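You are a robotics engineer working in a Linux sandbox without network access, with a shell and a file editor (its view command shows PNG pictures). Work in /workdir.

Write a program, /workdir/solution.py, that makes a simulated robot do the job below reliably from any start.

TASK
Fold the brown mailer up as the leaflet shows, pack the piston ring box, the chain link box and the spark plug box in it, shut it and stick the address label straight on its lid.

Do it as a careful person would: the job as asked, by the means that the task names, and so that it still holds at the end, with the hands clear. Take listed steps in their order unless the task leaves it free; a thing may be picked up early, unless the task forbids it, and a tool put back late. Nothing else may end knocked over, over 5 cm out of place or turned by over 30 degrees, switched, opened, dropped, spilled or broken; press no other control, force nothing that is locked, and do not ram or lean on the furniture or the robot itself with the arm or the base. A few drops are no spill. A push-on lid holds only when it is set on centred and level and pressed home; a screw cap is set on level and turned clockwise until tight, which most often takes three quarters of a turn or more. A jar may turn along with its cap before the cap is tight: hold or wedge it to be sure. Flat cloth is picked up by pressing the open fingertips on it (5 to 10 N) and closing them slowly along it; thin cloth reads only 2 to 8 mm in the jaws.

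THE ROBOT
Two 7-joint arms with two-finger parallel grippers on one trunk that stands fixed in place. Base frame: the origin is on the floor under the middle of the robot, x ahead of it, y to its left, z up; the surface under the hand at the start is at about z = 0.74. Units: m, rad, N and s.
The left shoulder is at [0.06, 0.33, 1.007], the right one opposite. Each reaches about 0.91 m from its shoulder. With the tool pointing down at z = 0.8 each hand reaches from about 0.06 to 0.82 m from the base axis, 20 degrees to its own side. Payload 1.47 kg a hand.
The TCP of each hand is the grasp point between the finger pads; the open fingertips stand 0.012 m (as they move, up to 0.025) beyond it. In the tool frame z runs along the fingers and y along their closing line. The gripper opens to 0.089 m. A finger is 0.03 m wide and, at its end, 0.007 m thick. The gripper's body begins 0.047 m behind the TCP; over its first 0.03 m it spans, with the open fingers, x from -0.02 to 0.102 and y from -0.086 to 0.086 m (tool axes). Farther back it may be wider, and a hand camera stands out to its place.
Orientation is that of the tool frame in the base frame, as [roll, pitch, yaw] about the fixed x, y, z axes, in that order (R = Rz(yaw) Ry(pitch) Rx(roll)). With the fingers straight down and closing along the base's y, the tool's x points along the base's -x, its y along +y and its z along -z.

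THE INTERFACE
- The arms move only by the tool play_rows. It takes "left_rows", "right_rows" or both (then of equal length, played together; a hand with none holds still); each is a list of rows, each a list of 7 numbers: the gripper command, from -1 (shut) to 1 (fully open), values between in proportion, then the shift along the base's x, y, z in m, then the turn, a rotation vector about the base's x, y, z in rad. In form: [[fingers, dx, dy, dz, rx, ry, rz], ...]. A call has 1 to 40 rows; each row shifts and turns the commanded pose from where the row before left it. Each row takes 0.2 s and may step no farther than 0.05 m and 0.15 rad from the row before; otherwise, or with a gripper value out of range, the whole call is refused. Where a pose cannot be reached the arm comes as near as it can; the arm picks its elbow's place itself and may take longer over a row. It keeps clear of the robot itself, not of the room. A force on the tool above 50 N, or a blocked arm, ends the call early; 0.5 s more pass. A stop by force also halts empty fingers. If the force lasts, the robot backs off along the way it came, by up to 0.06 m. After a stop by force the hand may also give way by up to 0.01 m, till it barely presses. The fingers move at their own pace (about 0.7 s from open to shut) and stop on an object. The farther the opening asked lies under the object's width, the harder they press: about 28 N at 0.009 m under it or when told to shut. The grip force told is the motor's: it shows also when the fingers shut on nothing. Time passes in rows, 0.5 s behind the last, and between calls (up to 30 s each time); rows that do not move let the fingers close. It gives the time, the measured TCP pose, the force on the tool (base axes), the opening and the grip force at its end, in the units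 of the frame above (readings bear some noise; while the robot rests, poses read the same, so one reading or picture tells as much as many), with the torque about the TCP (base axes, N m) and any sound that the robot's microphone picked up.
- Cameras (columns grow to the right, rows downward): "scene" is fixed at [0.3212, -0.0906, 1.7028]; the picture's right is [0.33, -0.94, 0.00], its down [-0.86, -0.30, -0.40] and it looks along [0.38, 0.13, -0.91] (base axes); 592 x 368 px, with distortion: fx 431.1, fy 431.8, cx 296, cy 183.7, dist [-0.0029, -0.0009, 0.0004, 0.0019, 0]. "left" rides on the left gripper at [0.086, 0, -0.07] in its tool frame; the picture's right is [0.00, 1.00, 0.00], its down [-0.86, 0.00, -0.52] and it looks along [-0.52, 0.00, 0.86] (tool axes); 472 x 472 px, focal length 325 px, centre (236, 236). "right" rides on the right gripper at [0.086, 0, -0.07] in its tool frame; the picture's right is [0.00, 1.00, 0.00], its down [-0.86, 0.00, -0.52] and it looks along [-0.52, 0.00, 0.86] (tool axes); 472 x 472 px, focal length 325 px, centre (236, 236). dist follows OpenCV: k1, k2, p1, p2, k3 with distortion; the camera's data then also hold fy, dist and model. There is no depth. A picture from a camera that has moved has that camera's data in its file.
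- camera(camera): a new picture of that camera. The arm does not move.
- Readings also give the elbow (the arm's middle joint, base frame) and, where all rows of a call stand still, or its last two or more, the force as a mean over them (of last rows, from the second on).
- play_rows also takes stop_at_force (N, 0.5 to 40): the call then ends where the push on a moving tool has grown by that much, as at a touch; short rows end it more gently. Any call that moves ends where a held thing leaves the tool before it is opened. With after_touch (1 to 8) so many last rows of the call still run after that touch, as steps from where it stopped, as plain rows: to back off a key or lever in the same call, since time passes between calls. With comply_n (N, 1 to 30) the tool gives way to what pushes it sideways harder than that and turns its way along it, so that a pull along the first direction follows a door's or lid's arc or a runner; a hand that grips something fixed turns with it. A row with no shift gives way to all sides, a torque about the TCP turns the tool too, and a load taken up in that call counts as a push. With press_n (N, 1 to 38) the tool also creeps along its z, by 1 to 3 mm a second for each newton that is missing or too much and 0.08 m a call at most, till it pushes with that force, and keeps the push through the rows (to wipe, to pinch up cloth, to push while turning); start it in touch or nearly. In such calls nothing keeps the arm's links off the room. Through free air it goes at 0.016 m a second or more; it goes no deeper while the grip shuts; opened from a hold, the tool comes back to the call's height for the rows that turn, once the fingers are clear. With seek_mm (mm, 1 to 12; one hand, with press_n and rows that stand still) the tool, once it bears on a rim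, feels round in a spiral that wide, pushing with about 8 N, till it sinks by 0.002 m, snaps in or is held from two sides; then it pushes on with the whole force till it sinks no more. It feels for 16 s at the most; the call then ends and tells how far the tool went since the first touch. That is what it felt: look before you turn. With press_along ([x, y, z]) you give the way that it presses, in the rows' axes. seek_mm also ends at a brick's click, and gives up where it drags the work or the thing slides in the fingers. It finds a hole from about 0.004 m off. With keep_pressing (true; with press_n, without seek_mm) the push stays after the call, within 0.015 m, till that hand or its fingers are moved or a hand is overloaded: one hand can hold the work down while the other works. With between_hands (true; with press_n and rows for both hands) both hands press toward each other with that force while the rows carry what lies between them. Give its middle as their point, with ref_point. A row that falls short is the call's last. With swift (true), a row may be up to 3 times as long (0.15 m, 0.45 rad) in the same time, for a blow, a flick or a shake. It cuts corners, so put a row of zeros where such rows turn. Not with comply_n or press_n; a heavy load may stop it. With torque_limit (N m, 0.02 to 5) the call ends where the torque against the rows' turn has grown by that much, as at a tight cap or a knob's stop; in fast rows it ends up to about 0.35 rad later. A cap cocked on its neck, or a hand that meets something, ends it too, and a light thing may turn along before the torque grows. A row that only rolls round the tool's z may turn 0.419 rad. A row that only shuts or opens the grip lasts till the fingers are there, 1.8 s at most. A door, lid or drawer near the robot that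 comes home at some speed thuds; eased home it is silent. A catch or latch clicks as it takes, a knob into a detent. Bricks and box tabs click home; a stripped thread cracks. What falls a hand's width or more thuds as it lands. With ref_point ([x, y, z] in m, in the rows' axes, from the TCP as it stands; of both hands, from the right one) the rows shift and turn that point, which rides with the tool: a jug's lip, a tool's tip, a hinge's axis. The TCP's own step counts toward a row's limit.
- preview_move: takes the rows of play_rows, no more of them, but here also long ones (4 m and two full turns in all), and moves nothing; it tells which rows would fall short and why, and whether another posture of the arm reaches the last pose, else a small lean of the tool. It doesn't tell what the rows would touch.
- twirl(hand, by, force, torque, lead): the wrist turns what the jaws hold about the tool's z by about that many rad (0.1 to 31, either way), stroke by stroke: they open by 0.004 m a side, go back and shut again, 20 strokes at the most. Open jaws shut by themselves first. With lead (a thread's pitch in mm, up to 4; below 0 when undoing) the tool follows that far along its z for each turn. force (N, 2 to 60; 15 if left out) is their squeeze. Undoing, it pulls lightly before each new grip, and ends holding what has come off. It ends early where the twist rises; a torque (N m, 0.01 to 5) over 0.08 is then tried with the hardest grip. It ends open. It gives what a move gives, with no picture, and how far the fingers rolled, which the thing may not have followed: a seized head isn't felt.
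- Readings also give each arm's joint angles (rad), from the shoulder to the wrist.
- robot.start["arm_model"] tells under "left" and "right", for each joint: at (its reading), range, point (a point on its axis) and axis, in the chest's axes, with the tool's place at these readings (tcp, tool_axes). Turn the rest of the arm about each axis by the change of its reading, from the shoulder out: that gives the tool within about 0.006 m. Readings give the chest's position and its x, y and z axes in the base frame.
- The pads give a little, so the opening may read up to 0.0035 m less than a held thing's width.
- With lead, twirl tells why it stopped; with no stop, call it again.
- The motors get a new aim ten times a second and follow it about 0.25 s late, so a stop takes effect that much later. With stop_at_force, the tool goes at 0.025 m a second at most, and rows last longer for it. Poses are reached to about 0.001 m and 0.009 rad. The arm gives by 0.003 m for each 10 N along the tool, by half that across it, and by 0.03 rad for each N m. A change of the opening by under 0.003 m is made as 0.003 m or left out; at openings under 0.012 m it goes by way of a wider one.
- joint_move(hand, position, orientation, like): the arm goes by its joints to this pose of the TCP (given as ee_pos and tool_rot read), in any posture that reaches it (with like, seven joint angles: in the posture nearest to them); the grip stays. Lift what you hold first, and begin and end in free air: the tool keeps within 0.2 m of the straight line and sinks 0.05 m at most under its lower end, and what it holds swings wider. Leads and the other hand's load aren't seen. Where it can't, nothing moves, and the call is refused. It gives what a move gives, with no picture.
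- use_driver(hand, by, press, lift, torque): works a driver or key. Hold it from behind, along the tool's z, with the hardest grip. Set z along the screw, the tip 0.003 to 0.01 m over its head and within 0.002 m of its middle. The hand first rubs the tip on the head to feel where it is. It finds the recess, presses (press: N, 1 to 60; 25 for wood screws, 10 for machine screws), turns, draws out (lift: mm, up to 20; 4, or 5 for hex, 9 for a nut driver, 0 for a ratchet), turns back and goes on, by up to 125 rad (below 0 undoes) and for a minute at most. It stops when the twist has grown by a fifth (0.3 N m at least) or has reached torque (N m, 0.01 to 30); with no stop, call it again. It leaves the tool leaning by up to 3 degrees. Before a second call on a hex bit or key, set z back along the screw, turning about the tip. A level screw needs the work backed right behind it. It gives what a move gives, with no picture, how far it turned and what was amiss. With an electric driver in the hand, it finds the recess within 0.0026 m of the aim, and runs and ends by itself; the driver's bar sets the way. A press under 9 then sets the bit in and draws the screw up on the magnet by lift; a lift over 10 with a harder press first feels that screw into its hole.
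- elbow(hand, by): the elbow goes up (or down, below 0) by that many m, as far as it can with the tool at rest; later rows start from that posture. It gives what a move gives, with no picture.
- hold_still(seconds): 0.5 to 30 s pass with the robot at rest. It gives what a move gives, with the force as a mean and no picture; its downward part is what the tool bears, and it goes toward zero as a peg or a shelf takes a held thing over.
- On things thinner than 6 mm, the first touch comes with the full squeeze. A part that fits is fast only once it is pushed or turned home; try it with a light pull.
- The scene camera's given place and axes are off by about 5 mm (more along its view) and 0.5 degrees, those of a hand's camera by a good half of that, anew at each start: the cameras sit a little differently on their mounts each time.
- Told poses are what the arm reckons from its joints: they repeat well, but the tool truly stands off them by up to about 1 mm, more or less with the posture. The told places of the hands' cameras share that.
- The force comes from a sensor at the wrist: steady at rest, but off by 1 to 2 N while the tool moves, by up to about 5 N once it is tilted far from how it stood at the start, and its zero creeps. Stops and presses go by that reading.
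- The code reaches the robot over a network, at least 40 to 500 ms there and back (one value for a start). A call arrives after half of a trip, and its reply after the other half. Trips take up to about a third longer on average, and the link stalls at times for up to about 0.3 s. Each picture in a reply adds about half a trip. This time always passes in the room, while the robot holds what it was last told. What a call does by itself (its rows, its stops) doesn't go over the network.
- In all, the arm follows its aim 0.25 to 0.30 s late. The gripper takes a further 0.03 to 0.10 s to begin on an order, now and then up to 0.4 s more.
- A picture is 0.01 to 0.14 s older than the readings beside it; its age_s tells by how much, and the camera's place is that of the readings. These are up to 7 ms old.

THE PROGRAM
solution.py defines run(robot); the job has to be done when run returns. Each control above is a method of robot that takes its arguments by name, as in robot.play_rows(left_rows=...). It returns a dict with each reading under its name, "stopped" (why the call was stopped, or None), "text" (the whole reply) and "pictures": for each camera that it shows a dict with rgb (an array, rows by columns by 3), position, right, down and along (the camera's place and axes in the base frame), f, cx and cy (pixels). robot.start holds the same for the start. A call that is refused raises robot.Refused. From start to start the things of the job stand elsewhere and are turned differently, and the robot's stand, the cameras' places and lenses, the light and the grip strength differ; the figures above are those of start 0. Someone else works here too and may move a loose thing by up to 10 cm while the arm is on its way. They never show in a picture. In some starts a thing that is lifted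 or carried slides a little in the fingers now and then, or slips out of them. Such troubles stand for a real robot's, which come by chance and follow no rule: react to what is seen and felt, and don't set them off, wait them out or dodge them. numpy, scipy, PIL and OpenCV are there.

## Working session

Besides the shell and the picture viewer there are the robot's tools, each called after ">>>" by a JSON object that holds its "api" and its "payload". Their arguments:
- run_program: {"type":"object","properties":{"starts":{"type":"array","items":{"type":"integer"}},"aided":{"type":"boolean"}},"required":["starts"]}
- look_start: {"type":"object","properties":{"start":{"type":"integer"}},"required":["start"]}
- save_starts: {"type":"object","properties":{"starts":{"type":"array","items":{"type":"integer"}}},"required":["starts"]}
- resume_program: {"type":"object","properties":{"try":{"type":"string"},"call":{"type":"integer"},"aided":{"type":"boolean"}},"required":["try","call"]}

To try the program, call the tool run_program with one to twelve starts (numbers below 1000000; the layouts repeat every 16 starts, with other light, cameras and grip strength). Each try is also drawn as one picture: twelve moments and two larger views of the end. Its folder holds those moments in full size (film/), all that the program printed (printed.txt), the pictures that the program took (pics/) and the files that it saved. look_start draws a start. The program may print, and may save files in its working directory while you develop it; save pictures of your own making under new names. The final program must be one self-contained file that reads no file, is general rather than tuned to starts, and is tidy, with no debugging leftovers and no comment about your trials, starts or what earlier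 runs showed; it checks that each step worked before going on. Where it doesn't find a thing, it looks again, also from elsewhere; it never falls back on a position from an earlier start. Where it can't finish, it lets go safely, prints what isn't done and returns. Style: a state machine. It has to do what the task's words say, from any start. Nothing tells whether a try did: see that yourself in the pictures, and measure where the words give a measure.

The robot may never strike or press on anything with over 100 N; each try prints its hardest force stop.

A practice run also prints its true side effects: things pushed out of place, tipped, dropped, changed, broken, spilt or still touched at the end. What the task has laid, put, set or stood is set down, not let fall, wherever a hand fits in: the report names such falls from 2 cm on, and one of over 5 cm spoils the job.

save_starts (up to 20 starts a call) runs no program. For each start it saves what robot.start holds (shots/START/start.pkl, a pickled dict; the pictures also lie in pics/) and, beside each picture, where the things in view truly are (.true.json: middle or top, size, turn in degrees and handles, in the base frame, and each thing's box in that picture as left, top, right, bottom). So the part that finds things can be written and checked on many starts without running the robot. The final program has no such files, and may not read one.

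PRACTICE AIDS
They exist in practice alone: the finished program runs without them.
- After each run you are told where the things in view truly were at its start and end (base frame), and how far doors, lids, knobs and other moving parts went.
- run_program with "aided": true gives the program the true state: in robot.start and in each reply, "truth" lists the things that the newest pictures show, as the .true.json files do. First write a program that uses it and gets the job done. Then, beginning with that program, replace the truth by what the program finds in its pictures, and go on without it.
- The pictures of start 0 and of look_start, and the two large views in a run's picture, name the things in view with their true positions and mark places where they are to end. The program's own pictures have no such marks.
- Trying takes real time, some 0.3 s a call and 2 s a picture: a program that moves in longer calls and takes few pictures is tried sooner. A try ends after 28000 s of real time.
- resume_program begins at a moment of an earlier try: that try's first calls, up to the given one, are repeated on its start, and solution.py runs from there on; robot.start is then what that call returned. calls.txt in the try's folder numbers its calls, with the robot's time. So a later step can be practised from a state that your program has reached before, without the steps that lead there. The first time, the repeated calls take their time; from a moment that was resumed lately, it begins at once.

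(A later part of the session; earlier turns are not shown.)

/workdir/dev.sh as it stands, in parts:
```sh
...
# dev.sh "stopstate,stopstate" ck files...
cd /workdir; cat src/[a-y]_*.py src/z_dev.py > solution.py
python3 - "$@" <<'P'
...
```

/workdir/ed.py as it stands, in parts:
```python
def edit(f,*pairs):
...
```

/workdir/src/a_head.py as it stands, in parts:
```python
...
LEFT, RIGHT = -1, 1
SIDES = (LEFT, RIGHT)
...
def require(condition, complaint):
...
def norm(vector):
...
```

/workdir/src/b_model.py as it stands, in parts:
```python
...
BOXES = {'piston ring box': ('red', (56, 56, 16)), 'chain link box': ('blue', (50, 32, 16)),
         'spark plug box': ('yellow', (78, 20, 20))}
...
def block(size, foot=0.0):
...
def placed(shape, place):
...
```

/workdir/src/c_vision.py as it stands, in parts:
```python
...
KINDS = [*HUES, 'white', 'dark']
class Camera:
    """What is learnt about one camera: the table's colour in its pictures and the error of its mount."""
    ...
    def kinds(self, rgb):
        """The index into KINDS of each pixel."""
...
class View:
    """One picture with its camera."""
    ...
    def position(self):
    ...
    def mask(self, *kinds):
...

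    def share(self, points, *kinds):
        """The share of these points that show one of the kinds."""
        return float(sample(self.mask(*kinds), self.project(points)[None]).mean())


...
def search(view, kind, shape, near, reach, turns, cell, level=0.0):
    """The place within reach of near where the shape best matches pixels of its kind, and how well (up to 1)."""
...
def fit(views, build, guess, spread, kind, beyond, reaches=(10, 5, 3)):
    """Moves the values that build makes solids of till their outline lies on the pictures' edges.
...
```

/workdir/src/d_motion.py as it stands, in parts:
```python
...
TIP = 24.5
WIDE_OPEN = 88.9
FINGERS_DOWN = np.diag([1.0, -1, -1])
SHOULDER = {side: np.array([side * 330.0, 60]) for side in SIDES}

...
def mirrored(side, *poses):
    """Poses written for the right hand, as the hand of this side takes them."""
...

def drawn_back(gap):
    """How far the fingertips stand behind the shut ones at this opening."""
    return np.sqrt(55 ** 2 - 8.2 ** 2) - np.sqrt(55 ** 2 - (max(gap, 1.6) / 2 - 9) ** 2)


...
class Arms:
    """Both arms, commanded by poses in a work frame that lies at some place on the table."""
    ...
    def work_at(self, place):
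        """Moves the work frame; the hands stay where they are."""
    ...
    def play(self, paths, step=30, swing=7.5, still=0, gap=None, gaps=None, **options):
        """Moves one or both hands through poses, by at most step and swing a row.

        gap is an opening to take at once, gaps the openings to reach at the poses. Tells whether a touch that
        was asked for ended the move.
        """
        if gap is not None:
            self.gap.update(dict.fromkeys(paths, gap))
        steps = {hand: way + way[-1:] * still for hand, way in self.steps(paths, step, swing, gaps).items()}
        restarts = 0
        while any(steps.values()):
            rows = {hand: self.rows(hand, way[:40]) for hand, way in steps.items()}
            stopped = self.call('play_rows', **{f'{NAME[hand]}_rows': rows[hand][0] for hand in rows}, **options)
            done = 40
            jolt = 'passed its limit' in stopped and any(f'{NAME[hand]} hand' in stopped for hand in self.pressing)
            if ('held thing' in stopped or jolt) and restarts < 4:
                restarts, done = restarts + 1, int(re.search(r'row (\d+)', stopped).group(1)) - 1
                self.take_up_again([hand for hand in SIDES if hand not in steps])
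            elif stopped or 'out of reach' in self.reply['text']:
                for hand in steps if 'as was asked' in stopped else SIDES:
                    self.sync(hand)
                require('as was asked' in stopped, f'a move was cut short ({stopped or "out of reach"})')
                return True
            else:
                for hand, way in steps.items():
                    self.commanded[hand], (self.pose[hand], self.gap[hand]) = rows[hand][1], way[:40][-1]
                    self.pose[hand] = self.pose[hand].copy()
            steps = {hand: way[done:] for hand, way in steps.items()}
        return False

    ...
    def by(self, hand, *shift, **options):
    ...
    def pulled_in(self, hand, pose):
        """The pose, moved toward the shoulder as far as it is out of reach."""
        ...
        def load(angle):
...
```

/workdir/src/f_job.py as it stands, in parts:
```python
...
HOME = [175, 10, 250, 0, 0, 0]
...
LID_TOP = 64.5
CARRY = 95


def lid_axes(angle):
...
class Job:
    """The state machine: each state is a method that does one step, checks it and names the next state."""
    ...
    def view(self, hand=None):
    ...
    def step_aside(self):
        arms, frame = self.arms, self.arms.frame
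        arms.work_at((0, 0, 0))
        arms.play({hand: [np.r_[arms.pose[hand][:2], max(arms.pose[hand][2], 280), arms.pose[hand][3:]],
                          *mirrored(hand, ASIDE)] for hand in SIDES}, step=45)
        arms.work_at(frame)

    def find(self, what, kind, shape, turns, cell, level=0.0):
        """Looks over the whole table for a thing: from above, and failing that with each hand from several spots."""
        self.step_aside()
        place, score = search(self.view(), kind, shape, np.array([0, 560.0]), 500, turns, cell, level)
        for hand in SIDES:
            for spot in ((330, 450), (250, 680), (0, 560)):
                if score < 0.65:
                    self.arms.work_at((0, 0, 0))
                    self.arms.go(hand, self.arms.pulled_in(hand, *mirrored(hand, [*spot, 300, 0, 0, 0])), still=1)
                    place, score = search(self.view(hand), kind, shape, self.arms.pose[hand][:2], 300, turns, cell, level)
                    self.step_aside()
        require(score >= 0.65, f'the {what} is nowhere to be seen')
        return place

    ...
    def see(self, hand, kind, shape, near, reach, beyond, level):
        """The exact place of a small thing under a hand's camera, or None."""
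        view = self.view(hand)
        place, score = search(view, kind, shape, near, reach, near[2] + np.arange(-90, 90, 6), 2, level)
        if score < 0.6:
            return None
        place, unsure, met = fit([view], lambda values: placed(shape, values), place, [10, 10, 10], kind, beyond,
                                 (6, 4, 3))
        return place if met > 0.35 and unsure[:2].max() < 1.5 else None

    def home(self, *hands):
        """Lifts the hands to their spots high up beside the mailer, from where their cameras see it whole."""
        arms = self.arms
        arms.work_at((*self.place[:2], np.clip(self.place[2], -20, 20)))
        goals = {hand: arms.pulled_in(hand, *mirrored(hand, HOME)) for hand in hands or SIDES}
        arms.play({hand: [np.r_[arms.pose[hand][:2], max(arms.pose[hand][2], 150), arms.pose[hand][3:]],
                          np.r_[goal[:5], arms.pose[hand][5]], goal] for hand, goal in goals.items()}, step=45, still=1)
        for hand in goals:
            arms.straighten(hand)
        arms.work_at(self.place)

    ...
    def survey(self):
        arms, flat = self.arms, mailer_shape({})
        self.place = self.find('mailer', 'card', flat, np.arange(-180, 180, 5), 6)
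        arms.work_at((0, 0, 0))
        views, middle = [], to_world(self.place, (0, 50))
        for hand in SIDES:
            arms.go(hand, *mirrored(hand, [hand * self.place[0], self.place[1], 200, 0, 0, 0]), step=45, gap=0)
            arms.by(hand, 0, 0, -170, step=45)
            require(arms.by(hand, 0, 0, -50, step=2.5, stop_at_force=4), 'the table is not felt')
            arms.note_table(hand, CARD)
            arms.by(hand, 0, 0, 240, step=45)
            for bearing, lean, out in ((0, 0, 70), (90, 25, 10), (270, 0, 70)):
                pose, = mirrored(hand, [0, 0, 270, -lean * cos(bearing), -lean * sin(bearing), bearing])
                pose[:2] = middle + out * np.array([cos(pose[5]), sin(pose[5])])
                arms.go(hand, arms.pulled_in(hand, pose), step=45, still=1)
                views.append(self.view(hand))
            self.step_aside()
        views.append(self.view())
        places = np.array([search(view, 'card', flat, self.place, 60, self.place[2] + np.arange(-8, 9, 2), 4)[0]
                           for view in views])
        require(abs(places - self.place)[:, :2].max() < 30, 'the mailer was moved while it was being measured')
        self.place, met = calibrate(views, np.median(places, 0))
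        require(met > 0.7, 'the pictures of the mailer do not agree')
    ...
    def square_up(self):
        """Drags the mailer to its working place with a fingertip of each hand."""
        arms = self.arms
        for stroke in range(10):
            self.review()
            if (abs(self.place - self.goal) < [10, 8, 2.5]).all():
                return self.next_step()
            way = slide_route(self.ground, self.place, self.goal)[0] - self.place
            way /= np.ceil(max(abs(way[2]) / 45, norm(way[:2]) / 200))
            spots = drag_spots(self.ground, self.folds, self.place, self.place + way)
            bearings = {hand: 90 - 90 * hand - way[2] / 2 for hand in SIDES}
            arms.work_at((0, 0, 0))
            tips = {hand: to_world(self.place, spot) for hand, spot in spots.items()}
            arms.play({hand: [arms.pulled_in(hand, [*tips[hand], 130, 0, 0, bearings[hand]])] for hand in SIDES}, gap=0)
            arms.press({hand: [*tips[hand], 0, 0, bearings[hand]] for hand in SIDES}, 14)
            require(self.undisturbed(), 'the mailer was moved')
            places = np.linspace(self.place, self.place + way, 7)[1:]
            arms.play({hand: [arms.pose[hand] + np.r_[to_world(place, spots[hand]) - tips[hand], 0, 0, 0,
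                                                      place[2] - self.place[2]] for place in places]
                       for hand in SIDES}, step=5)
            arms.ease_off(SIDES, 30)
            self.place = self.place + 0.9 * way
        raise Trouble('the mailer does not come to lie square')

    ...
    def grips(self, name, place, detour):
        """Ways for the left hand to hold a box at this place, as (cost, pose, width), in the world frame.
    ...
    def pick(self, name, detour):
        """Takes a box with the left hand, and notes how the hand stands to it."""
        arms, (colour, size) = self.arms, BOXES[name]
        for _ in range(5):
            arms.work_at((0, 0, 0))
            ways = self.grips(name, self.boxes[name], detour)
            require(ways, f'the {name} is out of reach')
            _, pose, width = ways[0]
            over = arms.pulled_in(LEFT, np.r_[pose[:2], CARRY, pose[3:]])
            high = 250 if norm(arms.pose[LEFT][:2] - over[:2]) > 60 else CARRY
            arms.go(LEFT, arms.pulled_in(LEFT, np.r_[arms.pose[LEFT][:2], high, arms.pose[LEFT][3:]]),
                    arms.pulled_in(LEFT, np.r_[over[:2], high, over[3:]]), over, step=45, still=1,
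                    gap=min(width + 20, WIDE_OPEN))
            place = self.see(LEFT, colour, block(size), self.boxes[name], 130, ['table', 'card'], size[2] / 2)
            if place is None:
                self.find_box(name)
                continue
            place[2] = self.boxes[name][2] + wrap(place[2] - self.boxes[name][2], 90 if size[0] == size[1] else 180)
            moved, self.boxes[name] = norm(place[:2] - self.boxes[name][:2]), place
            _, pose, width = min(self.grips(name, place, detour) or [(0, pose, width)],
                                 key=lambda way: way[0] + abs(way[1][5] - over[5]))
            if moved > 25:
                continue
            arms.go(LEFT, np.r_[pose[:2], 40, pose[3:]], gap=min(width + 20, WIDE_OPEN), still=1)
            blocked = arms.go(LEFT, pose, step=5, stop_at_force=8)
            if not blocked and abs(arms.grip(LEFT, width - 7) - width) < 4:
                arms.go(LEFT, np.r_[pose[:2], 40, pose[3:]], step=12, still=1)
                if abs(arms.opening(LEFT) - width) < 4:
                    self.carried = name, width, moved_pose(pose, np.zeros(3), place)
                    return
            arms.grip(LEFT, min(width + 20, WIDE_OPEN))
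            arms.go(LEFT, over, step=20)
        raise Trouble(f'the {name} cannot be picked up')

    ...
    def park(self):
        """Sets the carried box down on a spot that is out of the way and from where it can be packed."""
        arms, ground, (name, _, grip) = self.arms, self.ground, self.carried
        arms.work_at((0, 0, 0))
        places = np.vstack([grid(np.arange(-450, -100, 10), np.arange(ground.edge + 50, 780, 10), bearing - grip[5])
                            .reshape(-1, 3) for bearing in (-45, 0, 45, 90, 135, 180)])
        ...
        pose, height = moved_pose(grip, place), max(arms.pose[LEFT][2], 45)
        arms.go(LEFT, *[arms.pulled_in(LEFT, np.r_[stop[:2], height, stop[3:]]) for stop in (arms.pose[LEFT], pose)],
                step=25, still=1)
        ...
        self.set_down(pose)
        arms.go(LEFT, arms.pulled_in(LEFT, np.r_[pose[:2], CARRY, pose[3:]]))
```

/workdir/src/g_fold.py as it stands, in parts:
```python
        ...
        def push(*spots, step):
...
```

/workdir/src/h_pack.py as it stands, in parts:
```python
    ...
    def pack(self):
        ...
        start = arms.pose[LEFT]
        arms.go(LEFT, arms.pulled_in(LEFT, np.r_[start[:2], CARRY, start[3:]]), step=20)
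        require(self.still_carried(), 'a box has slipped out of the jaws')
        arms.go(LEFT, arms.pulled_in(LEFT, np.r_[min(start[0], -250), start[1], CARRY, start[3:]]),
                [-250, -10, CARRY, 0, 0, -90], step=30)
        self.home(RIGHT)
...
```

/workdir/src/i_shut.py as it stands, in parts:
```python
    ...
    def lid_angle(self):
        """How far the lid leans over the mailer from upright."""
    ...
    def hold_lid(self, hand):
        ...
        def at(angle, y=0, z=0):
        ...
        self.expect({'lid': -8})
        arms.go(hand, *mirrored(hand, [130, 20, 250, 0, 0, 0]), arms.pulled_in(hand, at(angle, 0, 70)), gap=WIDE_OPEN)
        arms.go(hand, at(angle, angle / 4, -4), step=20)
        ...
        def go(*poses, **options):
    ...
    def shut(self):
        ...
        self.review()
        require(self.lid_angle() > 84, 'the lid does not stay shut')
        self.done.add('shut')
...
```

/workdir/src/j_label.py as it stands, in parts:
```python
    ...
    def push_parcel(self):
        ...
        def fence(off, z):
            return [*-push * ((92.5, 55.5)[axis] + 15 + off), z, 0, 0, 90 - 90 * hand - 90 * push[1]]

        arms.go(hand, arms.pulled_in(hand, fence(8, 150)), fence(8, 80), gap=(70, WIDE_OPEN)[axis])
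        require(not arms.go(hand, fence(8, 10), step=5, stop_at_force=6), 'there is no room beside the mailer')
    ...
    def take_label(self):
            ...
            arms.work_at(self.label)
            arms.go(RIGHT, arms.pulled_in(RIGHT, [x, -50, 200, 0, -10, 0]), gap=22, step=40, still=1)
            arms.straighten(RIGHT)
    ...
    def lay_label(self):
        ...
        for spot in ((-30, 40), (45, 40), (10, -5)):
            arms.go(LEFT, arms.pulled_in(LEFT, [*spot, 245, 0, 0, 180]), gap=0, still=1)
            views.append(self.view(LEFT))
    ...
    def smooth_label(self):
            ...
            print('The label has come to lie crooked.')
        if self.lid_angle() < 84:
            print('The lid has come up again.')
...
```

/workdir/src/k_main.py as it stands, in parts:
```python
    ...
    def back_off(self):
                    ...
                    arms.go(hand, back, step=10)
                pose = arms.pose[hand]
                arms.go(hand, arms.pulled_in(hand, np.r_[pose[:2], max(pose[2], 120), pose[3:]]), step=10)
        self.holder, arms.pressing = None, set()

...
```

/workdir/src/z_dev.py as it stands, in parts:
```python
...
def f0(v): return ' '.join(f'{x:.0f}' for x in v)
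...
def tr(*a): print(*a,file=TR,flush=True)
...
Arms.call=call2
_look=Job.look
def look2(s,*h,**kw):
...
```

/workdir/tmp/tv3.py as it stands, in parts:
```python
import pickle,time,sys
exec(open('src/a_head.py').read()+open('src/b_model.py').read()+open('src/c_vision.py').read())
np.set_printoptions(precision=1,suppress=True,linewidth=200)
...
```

```bash
cd /workdir; cat > e.py <<'E'
from ed import edit
edit('d_motion.py',
"""        gap is an opening to take at once, gaps the openings to reach at the poses. Tells whether a touch that
        was asked for ended the move.
        \"\"\"
""","""        gap is an opening to take at once, gaps the openings to reach at the poses. Poses in free air are taken
        as nearly as the arm reaches. Tells whether a touch that was asked for ended the move.
        \"\"\"
        paths = {hand: [self.pulled_in(hand, pose) if pose[2] > FREE_AIR else pose for pose in poses]
                 for hand, poses in paths.items()}
""",
"WIDE_OPEN = 88.9\n","WIDE_OPEN = 88.9\nFREE_AIR = 92\n")
edit('c_vision.py',
"""    def share(self""","""    def unbleach(self, kind):
        \"\"\"Glare bleaches a box's top: a blob on the table that is in good part of this kind becomes so all over.\"\"\"
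        blobs, count = ndimage.label(self.mask('table', 'dark') == 0)
        shares = ndimage.mean(self.mask(kind), blobs, np.arange(1, count + 1))
        self.kinds[np.r_[False, shares > 0.15][blobs]] = KINDS.index(kind)

    def share(self""")
edit('f_job.py',
"self.arms.go(hand, self.arms.pulled_in(hand, *mirrored(hand, [*spot, 300, 0, 0, 0])), still=1)","self.arms.go(hand, *mirrored(hand, [*spot, 300, 0, 0, 0]), still=1)",
"""        view = self.view(hand)
        place, score = search(view, kind""","""        view = self.view(hand)
        if kind != 'white':
            view.unbleach(kind)
        place, score = search(view, kind""",
"""        goals = {hand: arms.pulled_in(hand, *mirrored(hand, HOME)) for hand in hands or SIDES}
""","""        goals = {hand: mirrored(hand, HOME)[0] for hand in hands or SIDES}
""",
"""            arms.go(hand, *mirrored(hand, [hand * self.place[0], self.place[1], 200, 0, 0, 0]), step=45, gap=0)
            arms.by(hand, 0, 0, -170, step=45)
""","""            spots = mirrored(hand, *[[hand * self.place[0], self.place[1], z, 0, 0, 0] for z in (200, 30)])
            arms.go(hand, spots[0], arms.pulled_in(hand, spots[1]), step=45, gap=0)
""",
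"arms.go(hand, arms.pulled_in(hand, pose), step=45, still=1)","arms.go(hand, pose, step=45, still=1)",
"[arms.pulled_in(hand, [*tips[hand], 130, 0, 0, bearings[hand]])]","[[*tips[hand], 130, 0, 0, bearings[hand]]]",
("        for _ in range(5):\n            arms.work_at((0, 0, 0))","            place = self.see(LEFT, colour"),
"""        for attempt in range(5):
            arms.work_at((0, 0, 0))
            ways = self.grips(name, self.boxes[name], detour)
            require(ways, f'the {name} is out of reach')
            _, pose, width = ways[0]
            over = np.r_[pose[:2], CARRY + 30 * attempt, pose[3:]]
            high = 250 if norm(arms.pose[LEFT][:2] - over[:2]) > 60 else over[2]
            arms.go(LEFT, at_height(arms.pose[LEFT], high), at_height(over, high), over, step=45, still=1,
                    gap=min(width + 20, WIDE_OPEN))
""",
"arms.go(LEFT, np.r_[pose[:2], 40, pose[3:]], gap=min(width + 20, WIDE_OPEN), still=1)","arms.go(LEFT, at_height(pose, CARRY), at_height(pose, 40), gap=min(width + 20, WIDE_OPEN), still=1)",
"arms.go(LEFT, np.r_[pose[:2], 40, pose[3:]], step=12, still=1)","arms.go(LEFT, at_height(pose, 40), step=12, still=1)",
"arms.pulled_in(LEFT, np.r_[stop[:2], height, stop[3:]])","arms.pulled_in(LEFT, at_height(stop, height))",
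"arms.go(LEFT, arms.pulled_in(LEFT, np.r_[pose[:2], CARRY, pose[3:]]))","arms.go(LEFT, at_height(pose, CARRY))",
"np.r_[arms.pose[hand][:2], max(arms.pose[hand][2], 280), arms.pose[hand][3:]]","lifted(arms.pose[hand], 280)",
"np.r_[arms.pose[hand][:2], max(arms.pose[hand][2], 150), arms.pose[hand][3:]]","lifted(arms.pose[hand], 150)",
)
edit('d_motion.py',"def drawn_back(gap):","""def at_height(pose, z):
    return np.r_[pose[:2], z, pose[3:]]


def lifted(pose, z):
    return at_height(pose, max(pose[2], z))


def drawn_back(gap):""")
edit('h_pack.py',
"arms.pulled_in(LEFT, np.r_[start[:2], CARRY, start[3:]])","at_height(start, CARRY)",
"""arms.pulled_in(LEFT, np.r_[min(start[0], -250), start[1], CARRY, start[3:]]),
                [""","np.r_[min(start[0], -250), start[1], CARRY, start[3:]], [")
edit('i_shut.py',"arms.pulled_in(hand, at(angle, 0, 70))","at(angle, 0, 70)","self.lid_angle() > 84","self.lid_angle() > SHUT")
edit('j_label.py',"arms.pulled_in(hand, fence(8, 150))","fence(8, 150)",
"90 - 90 * hand - 90 * push[1]]","(90 - 90 * hand - 90 * push[1]) % 360]",
"arms.pulled_in(RIGHT, [x, -50, 200, 0, -10, 0])","[x, -50, 200, 0, -10, 0]",
"arms.pulled_in(LEFT, [*spot, 245, 0, 0, 180])","[*spot, 245, 0, 0, 180]","self.lid_angle() < 84","self.lid_angle() < SHUT")
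edit('k_main.py',"""                pose = arms.pose[hand]
                arms.go(hand, arms.pulled_in(hand, np.r_[pose[:2], max(pose[2], 120), pose[3:]]), step=10)
""","""                arms.go(hand, lifted(arms.pose[hand], 120), step=10)
""")
edit('f_job.py',"CARRY = 95\n","CARRY = 95\nSHUT = 78\n")
import re
s=open('/workdir/src/g_fold.py').read(); s=re.sub(r'\blifted\b','reached',s); open('/workdir/src/g_fold.py','w').write(s)
edit('z_dev.py',"_look=Job.look","""_pin=Arms.pulled_in
def pin2(s,h,p):
    q=_pin(s,h,p)
    if norm(q-np.array(p,float))>1.5: tr('  PULL',h,f0(p),f'by {norm(q-np.array(p,float)):.0f}')
    return q
Arms.pulled_in=pin2
_look=Job.look""")
E
python3 e.py && MAXTR=4 ./dev.sh none
cat > tmp/tsee.py <<'E'
import sys,json,cv2,re,glob,numpy as np
src=''.join(open(f'/workdir/src/{n}.py').read() for n in('a_head','b_model','c_vision'))
exec(src)
def pic(f):
    d=json.load(open(f[:-4]+'.json')); d['rgb']=cv2.imread(f)[...,::-1]; return d
for f in json.load(open('/workdir/tmp/boxpics.json')):
    o=[]
    for name,(kind,size) in BOXES.items():
        r=[]
        for un in (0,1):
            v=View(pic(f),Camera(),0)
            if un: v.unbleach(kind)
            a=v.given_axes[:,2]; near=(v.position-a*v.position[2]/a[2])[:2]
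            p,sc=search(v,kind,block(size),np.r_[near,0],130,np.arange(-90,90,6),2,size[2]/2)
            if sc>0.55:
                p,u,met=fit([v],lambda x:placed(block(size),x),p,[10]*3,kind,['table','card'],(6,4,3)); r.append((sc,met,u[:2].max(),p))
            else: r.append((sc,0,9,p))
        if max(r[0][0],r[1][0])>0.55 and (min(r[0][0],r[1][0])<0.8 or min(r[0][1],r[1][1])<0.7 or abs(r[0][3]-r[1][3]).max()>0.7): o.append(f"{kind} "+' -> '.join(f'{a:.2f} {b:.2f} {c:.1f}' for a,b,c,_ in r)+f' d={np.round(r[0][3]-r[1][3],1)}')
    if o: print(f[14:],*o)
E
python3 tmp/tsee.py
```

```text
086_start13/pics/047_left.png red 0.74 0.96 0.2 -> 0.93 0.97 0.2 d=[ 0.  -0.  -0.1]
086_start2/pics/047_left.png blue 0.69 0.93 0.3 -> 0.68 0.93 0.3 d=[ 0. -0.  0.]
086_start2/pics/056_left.png red 0.88 0.69 0.1 -> 0.89 0.97 0.1 d=[-1.5  2.  -0.1]
088_start13/pics/047_left.png red 0.75 0.96 0.2 -> 0.93 0.97 0.2 d=[ 0.  -0.1 -0.1]
088_start3/pics/047_left.png red 0.91 0.58 0.1 -> 0.89 0.64 0.1 d=[-0.4  2.3  0.1]
088_start3/pics/063_left.png blue 0.93 0.51 0.2 -> 0.93 0.51 0.2 d=[0. 0. 0.] yellow 0.77 0.96 0.2 -> 0.76 0.96 0.2 d=[-0.  0.  0.]
088_start9/pics/047_left.png red 0.62 0.95 0.2 -> 0.62 0.95 0.2 d=[ 0.  0. -0.] yellow 0.78 0.96 0.2 -> 0.78 0.96 0.2 d=[0. 0. 0.]
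089_start0/pics/463_left.png red 0.95 0.61 0.2 -> 0.94 0.59 0.2 d=[ 0.  1. -0.] yellow 0.57 0.53 10.0 -> 0.58 0.69 10.0 d=[-0.  -0.1  0.5]
089_start13/pics/047_left.png red 0.77 0.96 0.2 -> 0.92 0.97 0.2 d=[ 0.1 -0.  -0.1]
089_start9/pics/047_left.png red 0.64 0.95 0.2 -> 0.64 0.95 0.2 d=[ 0.  0. -0.] yellow 0.77 0.96 0.2 -> 0.77 0.96 0.2 d=[0. 0. 0.]
089_start9/pics/420_left.png red 0.76 0.96 0.1 -> 0.93 0.97 0.1 d=[-0.1  0.1 -0. ] yellow 0.65 0.94 0.2 -> 0.64 0.95 0.2 d=[-0. -0.  0.]
089_start9/pics/443_left.png blue 0.60 0.94 0.2 -> 0.90 0.96 0.2 d=[0.1 0.1 0. ]
090_start1/pics/062_left.png yellow 0.52 0.00 9.0 -> 0.55 0.93 0.4 d=[ 1.5 -1.7 -1.5]
090_start2/pics/047_left.png blue 0.68 0.93 0.3 -> 0.67 0.93 0.3 d=[-0.  0. -0.]
090_start2/pics/063_left.png red 0.57 0.93 0.3 -> 0.57 0.93 0.3 d=[ 0.  -0.   0.1]
090_start2/pics/445_left.png blue 0.64 0.70 0.1 -> 0.64 0.70 0.1 d=[0. 0. 0.]
090_start4/pics/501_left.png blue 0.76 0.95 0.2 -> 0.76 0.95 0.2 d=[0. 0. 0.]
090_start6/pics/047_left.png blue 0.63 0.90 10.0 -> 0.63 0.94 10.0 d=[-0.  0. -0.] yellow 0.75 0.96 0.2 -> 0.92 0.96 0.2 d=[-0.  0.  0.]
090_start6/pics/460_left.png blue 0.32 0.00 9.0 -> 0.64 0.91 0.2 d=[ 0.4  0.6 10.3]
090_start6/pics/484_left.png blue 0.66 0.95 0.2 -> 0.90 0.96 0.2 d=[-0.1  0.   0.1] yellow 0.84 0.94 0.2 -> 0.76 0.95 0.2 d=[0. 0. 0.]
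090_start6/pics/491_left.png blue 0.73 0.94 0.2 -> 0.73 0.94 0.2 d=[-0.  0.  0.] yellow 0.86 0.95 0.2 -> 0.80 0.95 0.2 d=[0. 0. 0.]
090_start6/pics/493_left.png blue 0.61 0.94 0.2 -> 0.90 0.94 0.2 d=[-0.2  0.   0.2] yellow 0.56 0.89 0.3 -> 0.58 0.84 0.3 d=[ 0.1 -0.   0.4]
090_start7/pics/419_left.png blue 0.78 0.94 0.2 -> 0.78 0.94 0.2 d=[0. 0. 0.]
091_start10/pics/047_left.png red 0.87 0.84 0.3 -> 0.92 0.89 0.3 d=[ 0.9 -0.7  0.3]
091_start10/pics/456_left.png red 0.87 0.90 0.2 -> 0.91 0.95 0.3 d=[ 0.5 -0.5 -1.1]
091_start10/pics/515_left.png yellow 0.45 0.00 9.0 -> 0.86 0.93 0.3 d=[ 1.7  0.3 -6.1]
091_start11/pics/465_left.png blue 0.73 0.80 0.1 -> 0.73 0.78 0.1 d=[-0.  0. -0.]
091_start11/pics/511_left.png yellow 0.76 0.96 0.1 -> 0.89 0.97 0.2 d=[-0.1  0.1  0.1]
091_start12/pics/558_left.png red 0.88 0.49 0.2 -> 0.90 0.49 0.2 d=[-0. -0.  0.] blue 0.74 0.86 0.3 -> 0.74 0.86 0.3 d=[0. 0. 0.]
091_start14/pics/430_left.png blue 0.70 0.97 0.1 -> 0.70 0.97 0.1 d=[0. 0. 0.]
091_start14/pics/455_left.png yellow 0.39 0.00 9.0 -> 0.71 0.96 0.2 d=[-1.8  2.6  1.6]
091_start14/pics/479_left.png yellow 0.64 0.95 0.2 -> 0.89 0.97 0.2 d=[ 0.1 -0.1 -0.2]
091_start15/pics/426_left.png red 0.86 0.49 0.1 -> 0.90 0.49 0.1 d=[-0.  0. -0.] yellow 0.68 0.54 0.3 -> 0.66 0.55 0.3 d=[-0. -0.  0.]
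091_start15/pics/462_left.png yellow 0.74 0.83 0.4 -> 0.68 0.85 0.4 d=[-0.  0. -0.]
```

```bash
cd /workdir; cat > tmp/tsee2.py <<'E'
import sys,json,cv2,re,glob,numpy as np
src=''.join(open(f'/workdir/src/{n}.py').read() for n in('a_head','b_model','c_vision'))
exec(src)
def pic(f):
    d=json.load(open(f[:-4]+'.json')); d['rgb']=cv2.imread(f)[...,::-1]; return d
for d in sorted(glob.glob('/workdir/runs/09[01]*')+glob.glob('/workdir/runs/08[89]*')):
    f=sorted(glob.glob(d+'/pics/*scene.png'))[1]
    o=[]
    for name,(kind,size) in BOXES.items():
        r=[]
        for un in (0,1):
            v=View(pic(f),Camera(),0)
            if un: v.unbleach(kind)
            r.append(search(v,kind,block(size),np.array([0,560.]),500,np.arange(-90,90,10),3,size[2]/2))
        o.append(f'{kind} {r[0][1]:.2f}->{r[1][1]:.2f} d{norm(r[0][0][:2]-r[1][0][:2]):.0f}')
    print(d[-11:],*o)
E
python3 tmp/tsee2.py
```

```text
/088_start0 red 0.87->0.82 d3 blue 0.88->0.88 d0 yellow 0.87->0.76 d0
088_start13 red 0.86->0.86 d0 blue 0.90->0.90 d0 yellow 0.87->0.85 d3
/088_start3 red 0.88->0.84 d0 blue 0.91->0.91 d0 yellow 0.91->0.86 d0
/088_start9 red 0.86->0.82 d0 blue 0.89->0.89 d0 yellow 0.71->0.71 d0
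/089_start0 red 0.87->0.82 d3 blue 0.88->0.88 d0 yellow 0.87->0.76 d0
089_start13 red 0.86->0.86 d0 blue 0.90->0.90 d0 yellow 0.87->0.85 d3
/089_start9 red 0.86->0.82 d0 blue 0.89->0.89 d0 yellow 0.71->0.71 d0
/090_start1 red 0.90->0.80 d3 blue 0.91->0.91 d0 yellow 0.89->0.84 d0
/090_start2 red 0.88->0.86 d0 blue 0.91->0.91 d0 yellow 0.88->0.81 d3
/090_start4 red 0.86->0.85 d0 blue 0.90->0.90 d0 yellow 0.89->0.84 d3
/090_start5 red 0.85->0.77 d0 blue 0.92->0.92 d0 yellow 0.87->0.85 d0
/090_start6 red 0.87->0.78 d3 blue 0.91->0.91 d0 yellow 0.92->0.85 d0
/090_start7 red 0.82->0.76 d0 blue 0.89->0.89 d0 yellow 0.91->0.87 d0
091_start10 red 0.87->0.77 d3 blue 0.89->0.89 d0 yellow 0.87->0.80 d3
091_start11 red 0.78->0.78 d0 blue 0.89->0.89 d0 yellow 0.91->0.86 d4
091_start12 red 0.86->0.80 d0 blue 0.89->0.89 d0 yellow 0.90->0.86 d3
091_start14 red 0.88->0.83 d0 blue 0.88->0.88 d0 yellow 0.85->0.81 d3
091_start15 red 0.86->0.86 d3 blue 0.89->0.89 d0 yellow 0.87->0.79 d3
/091_start8 red 0.86->0.75 d0 blue 0.90->0.90 d0 yellow 0.90->0.83 d0
```

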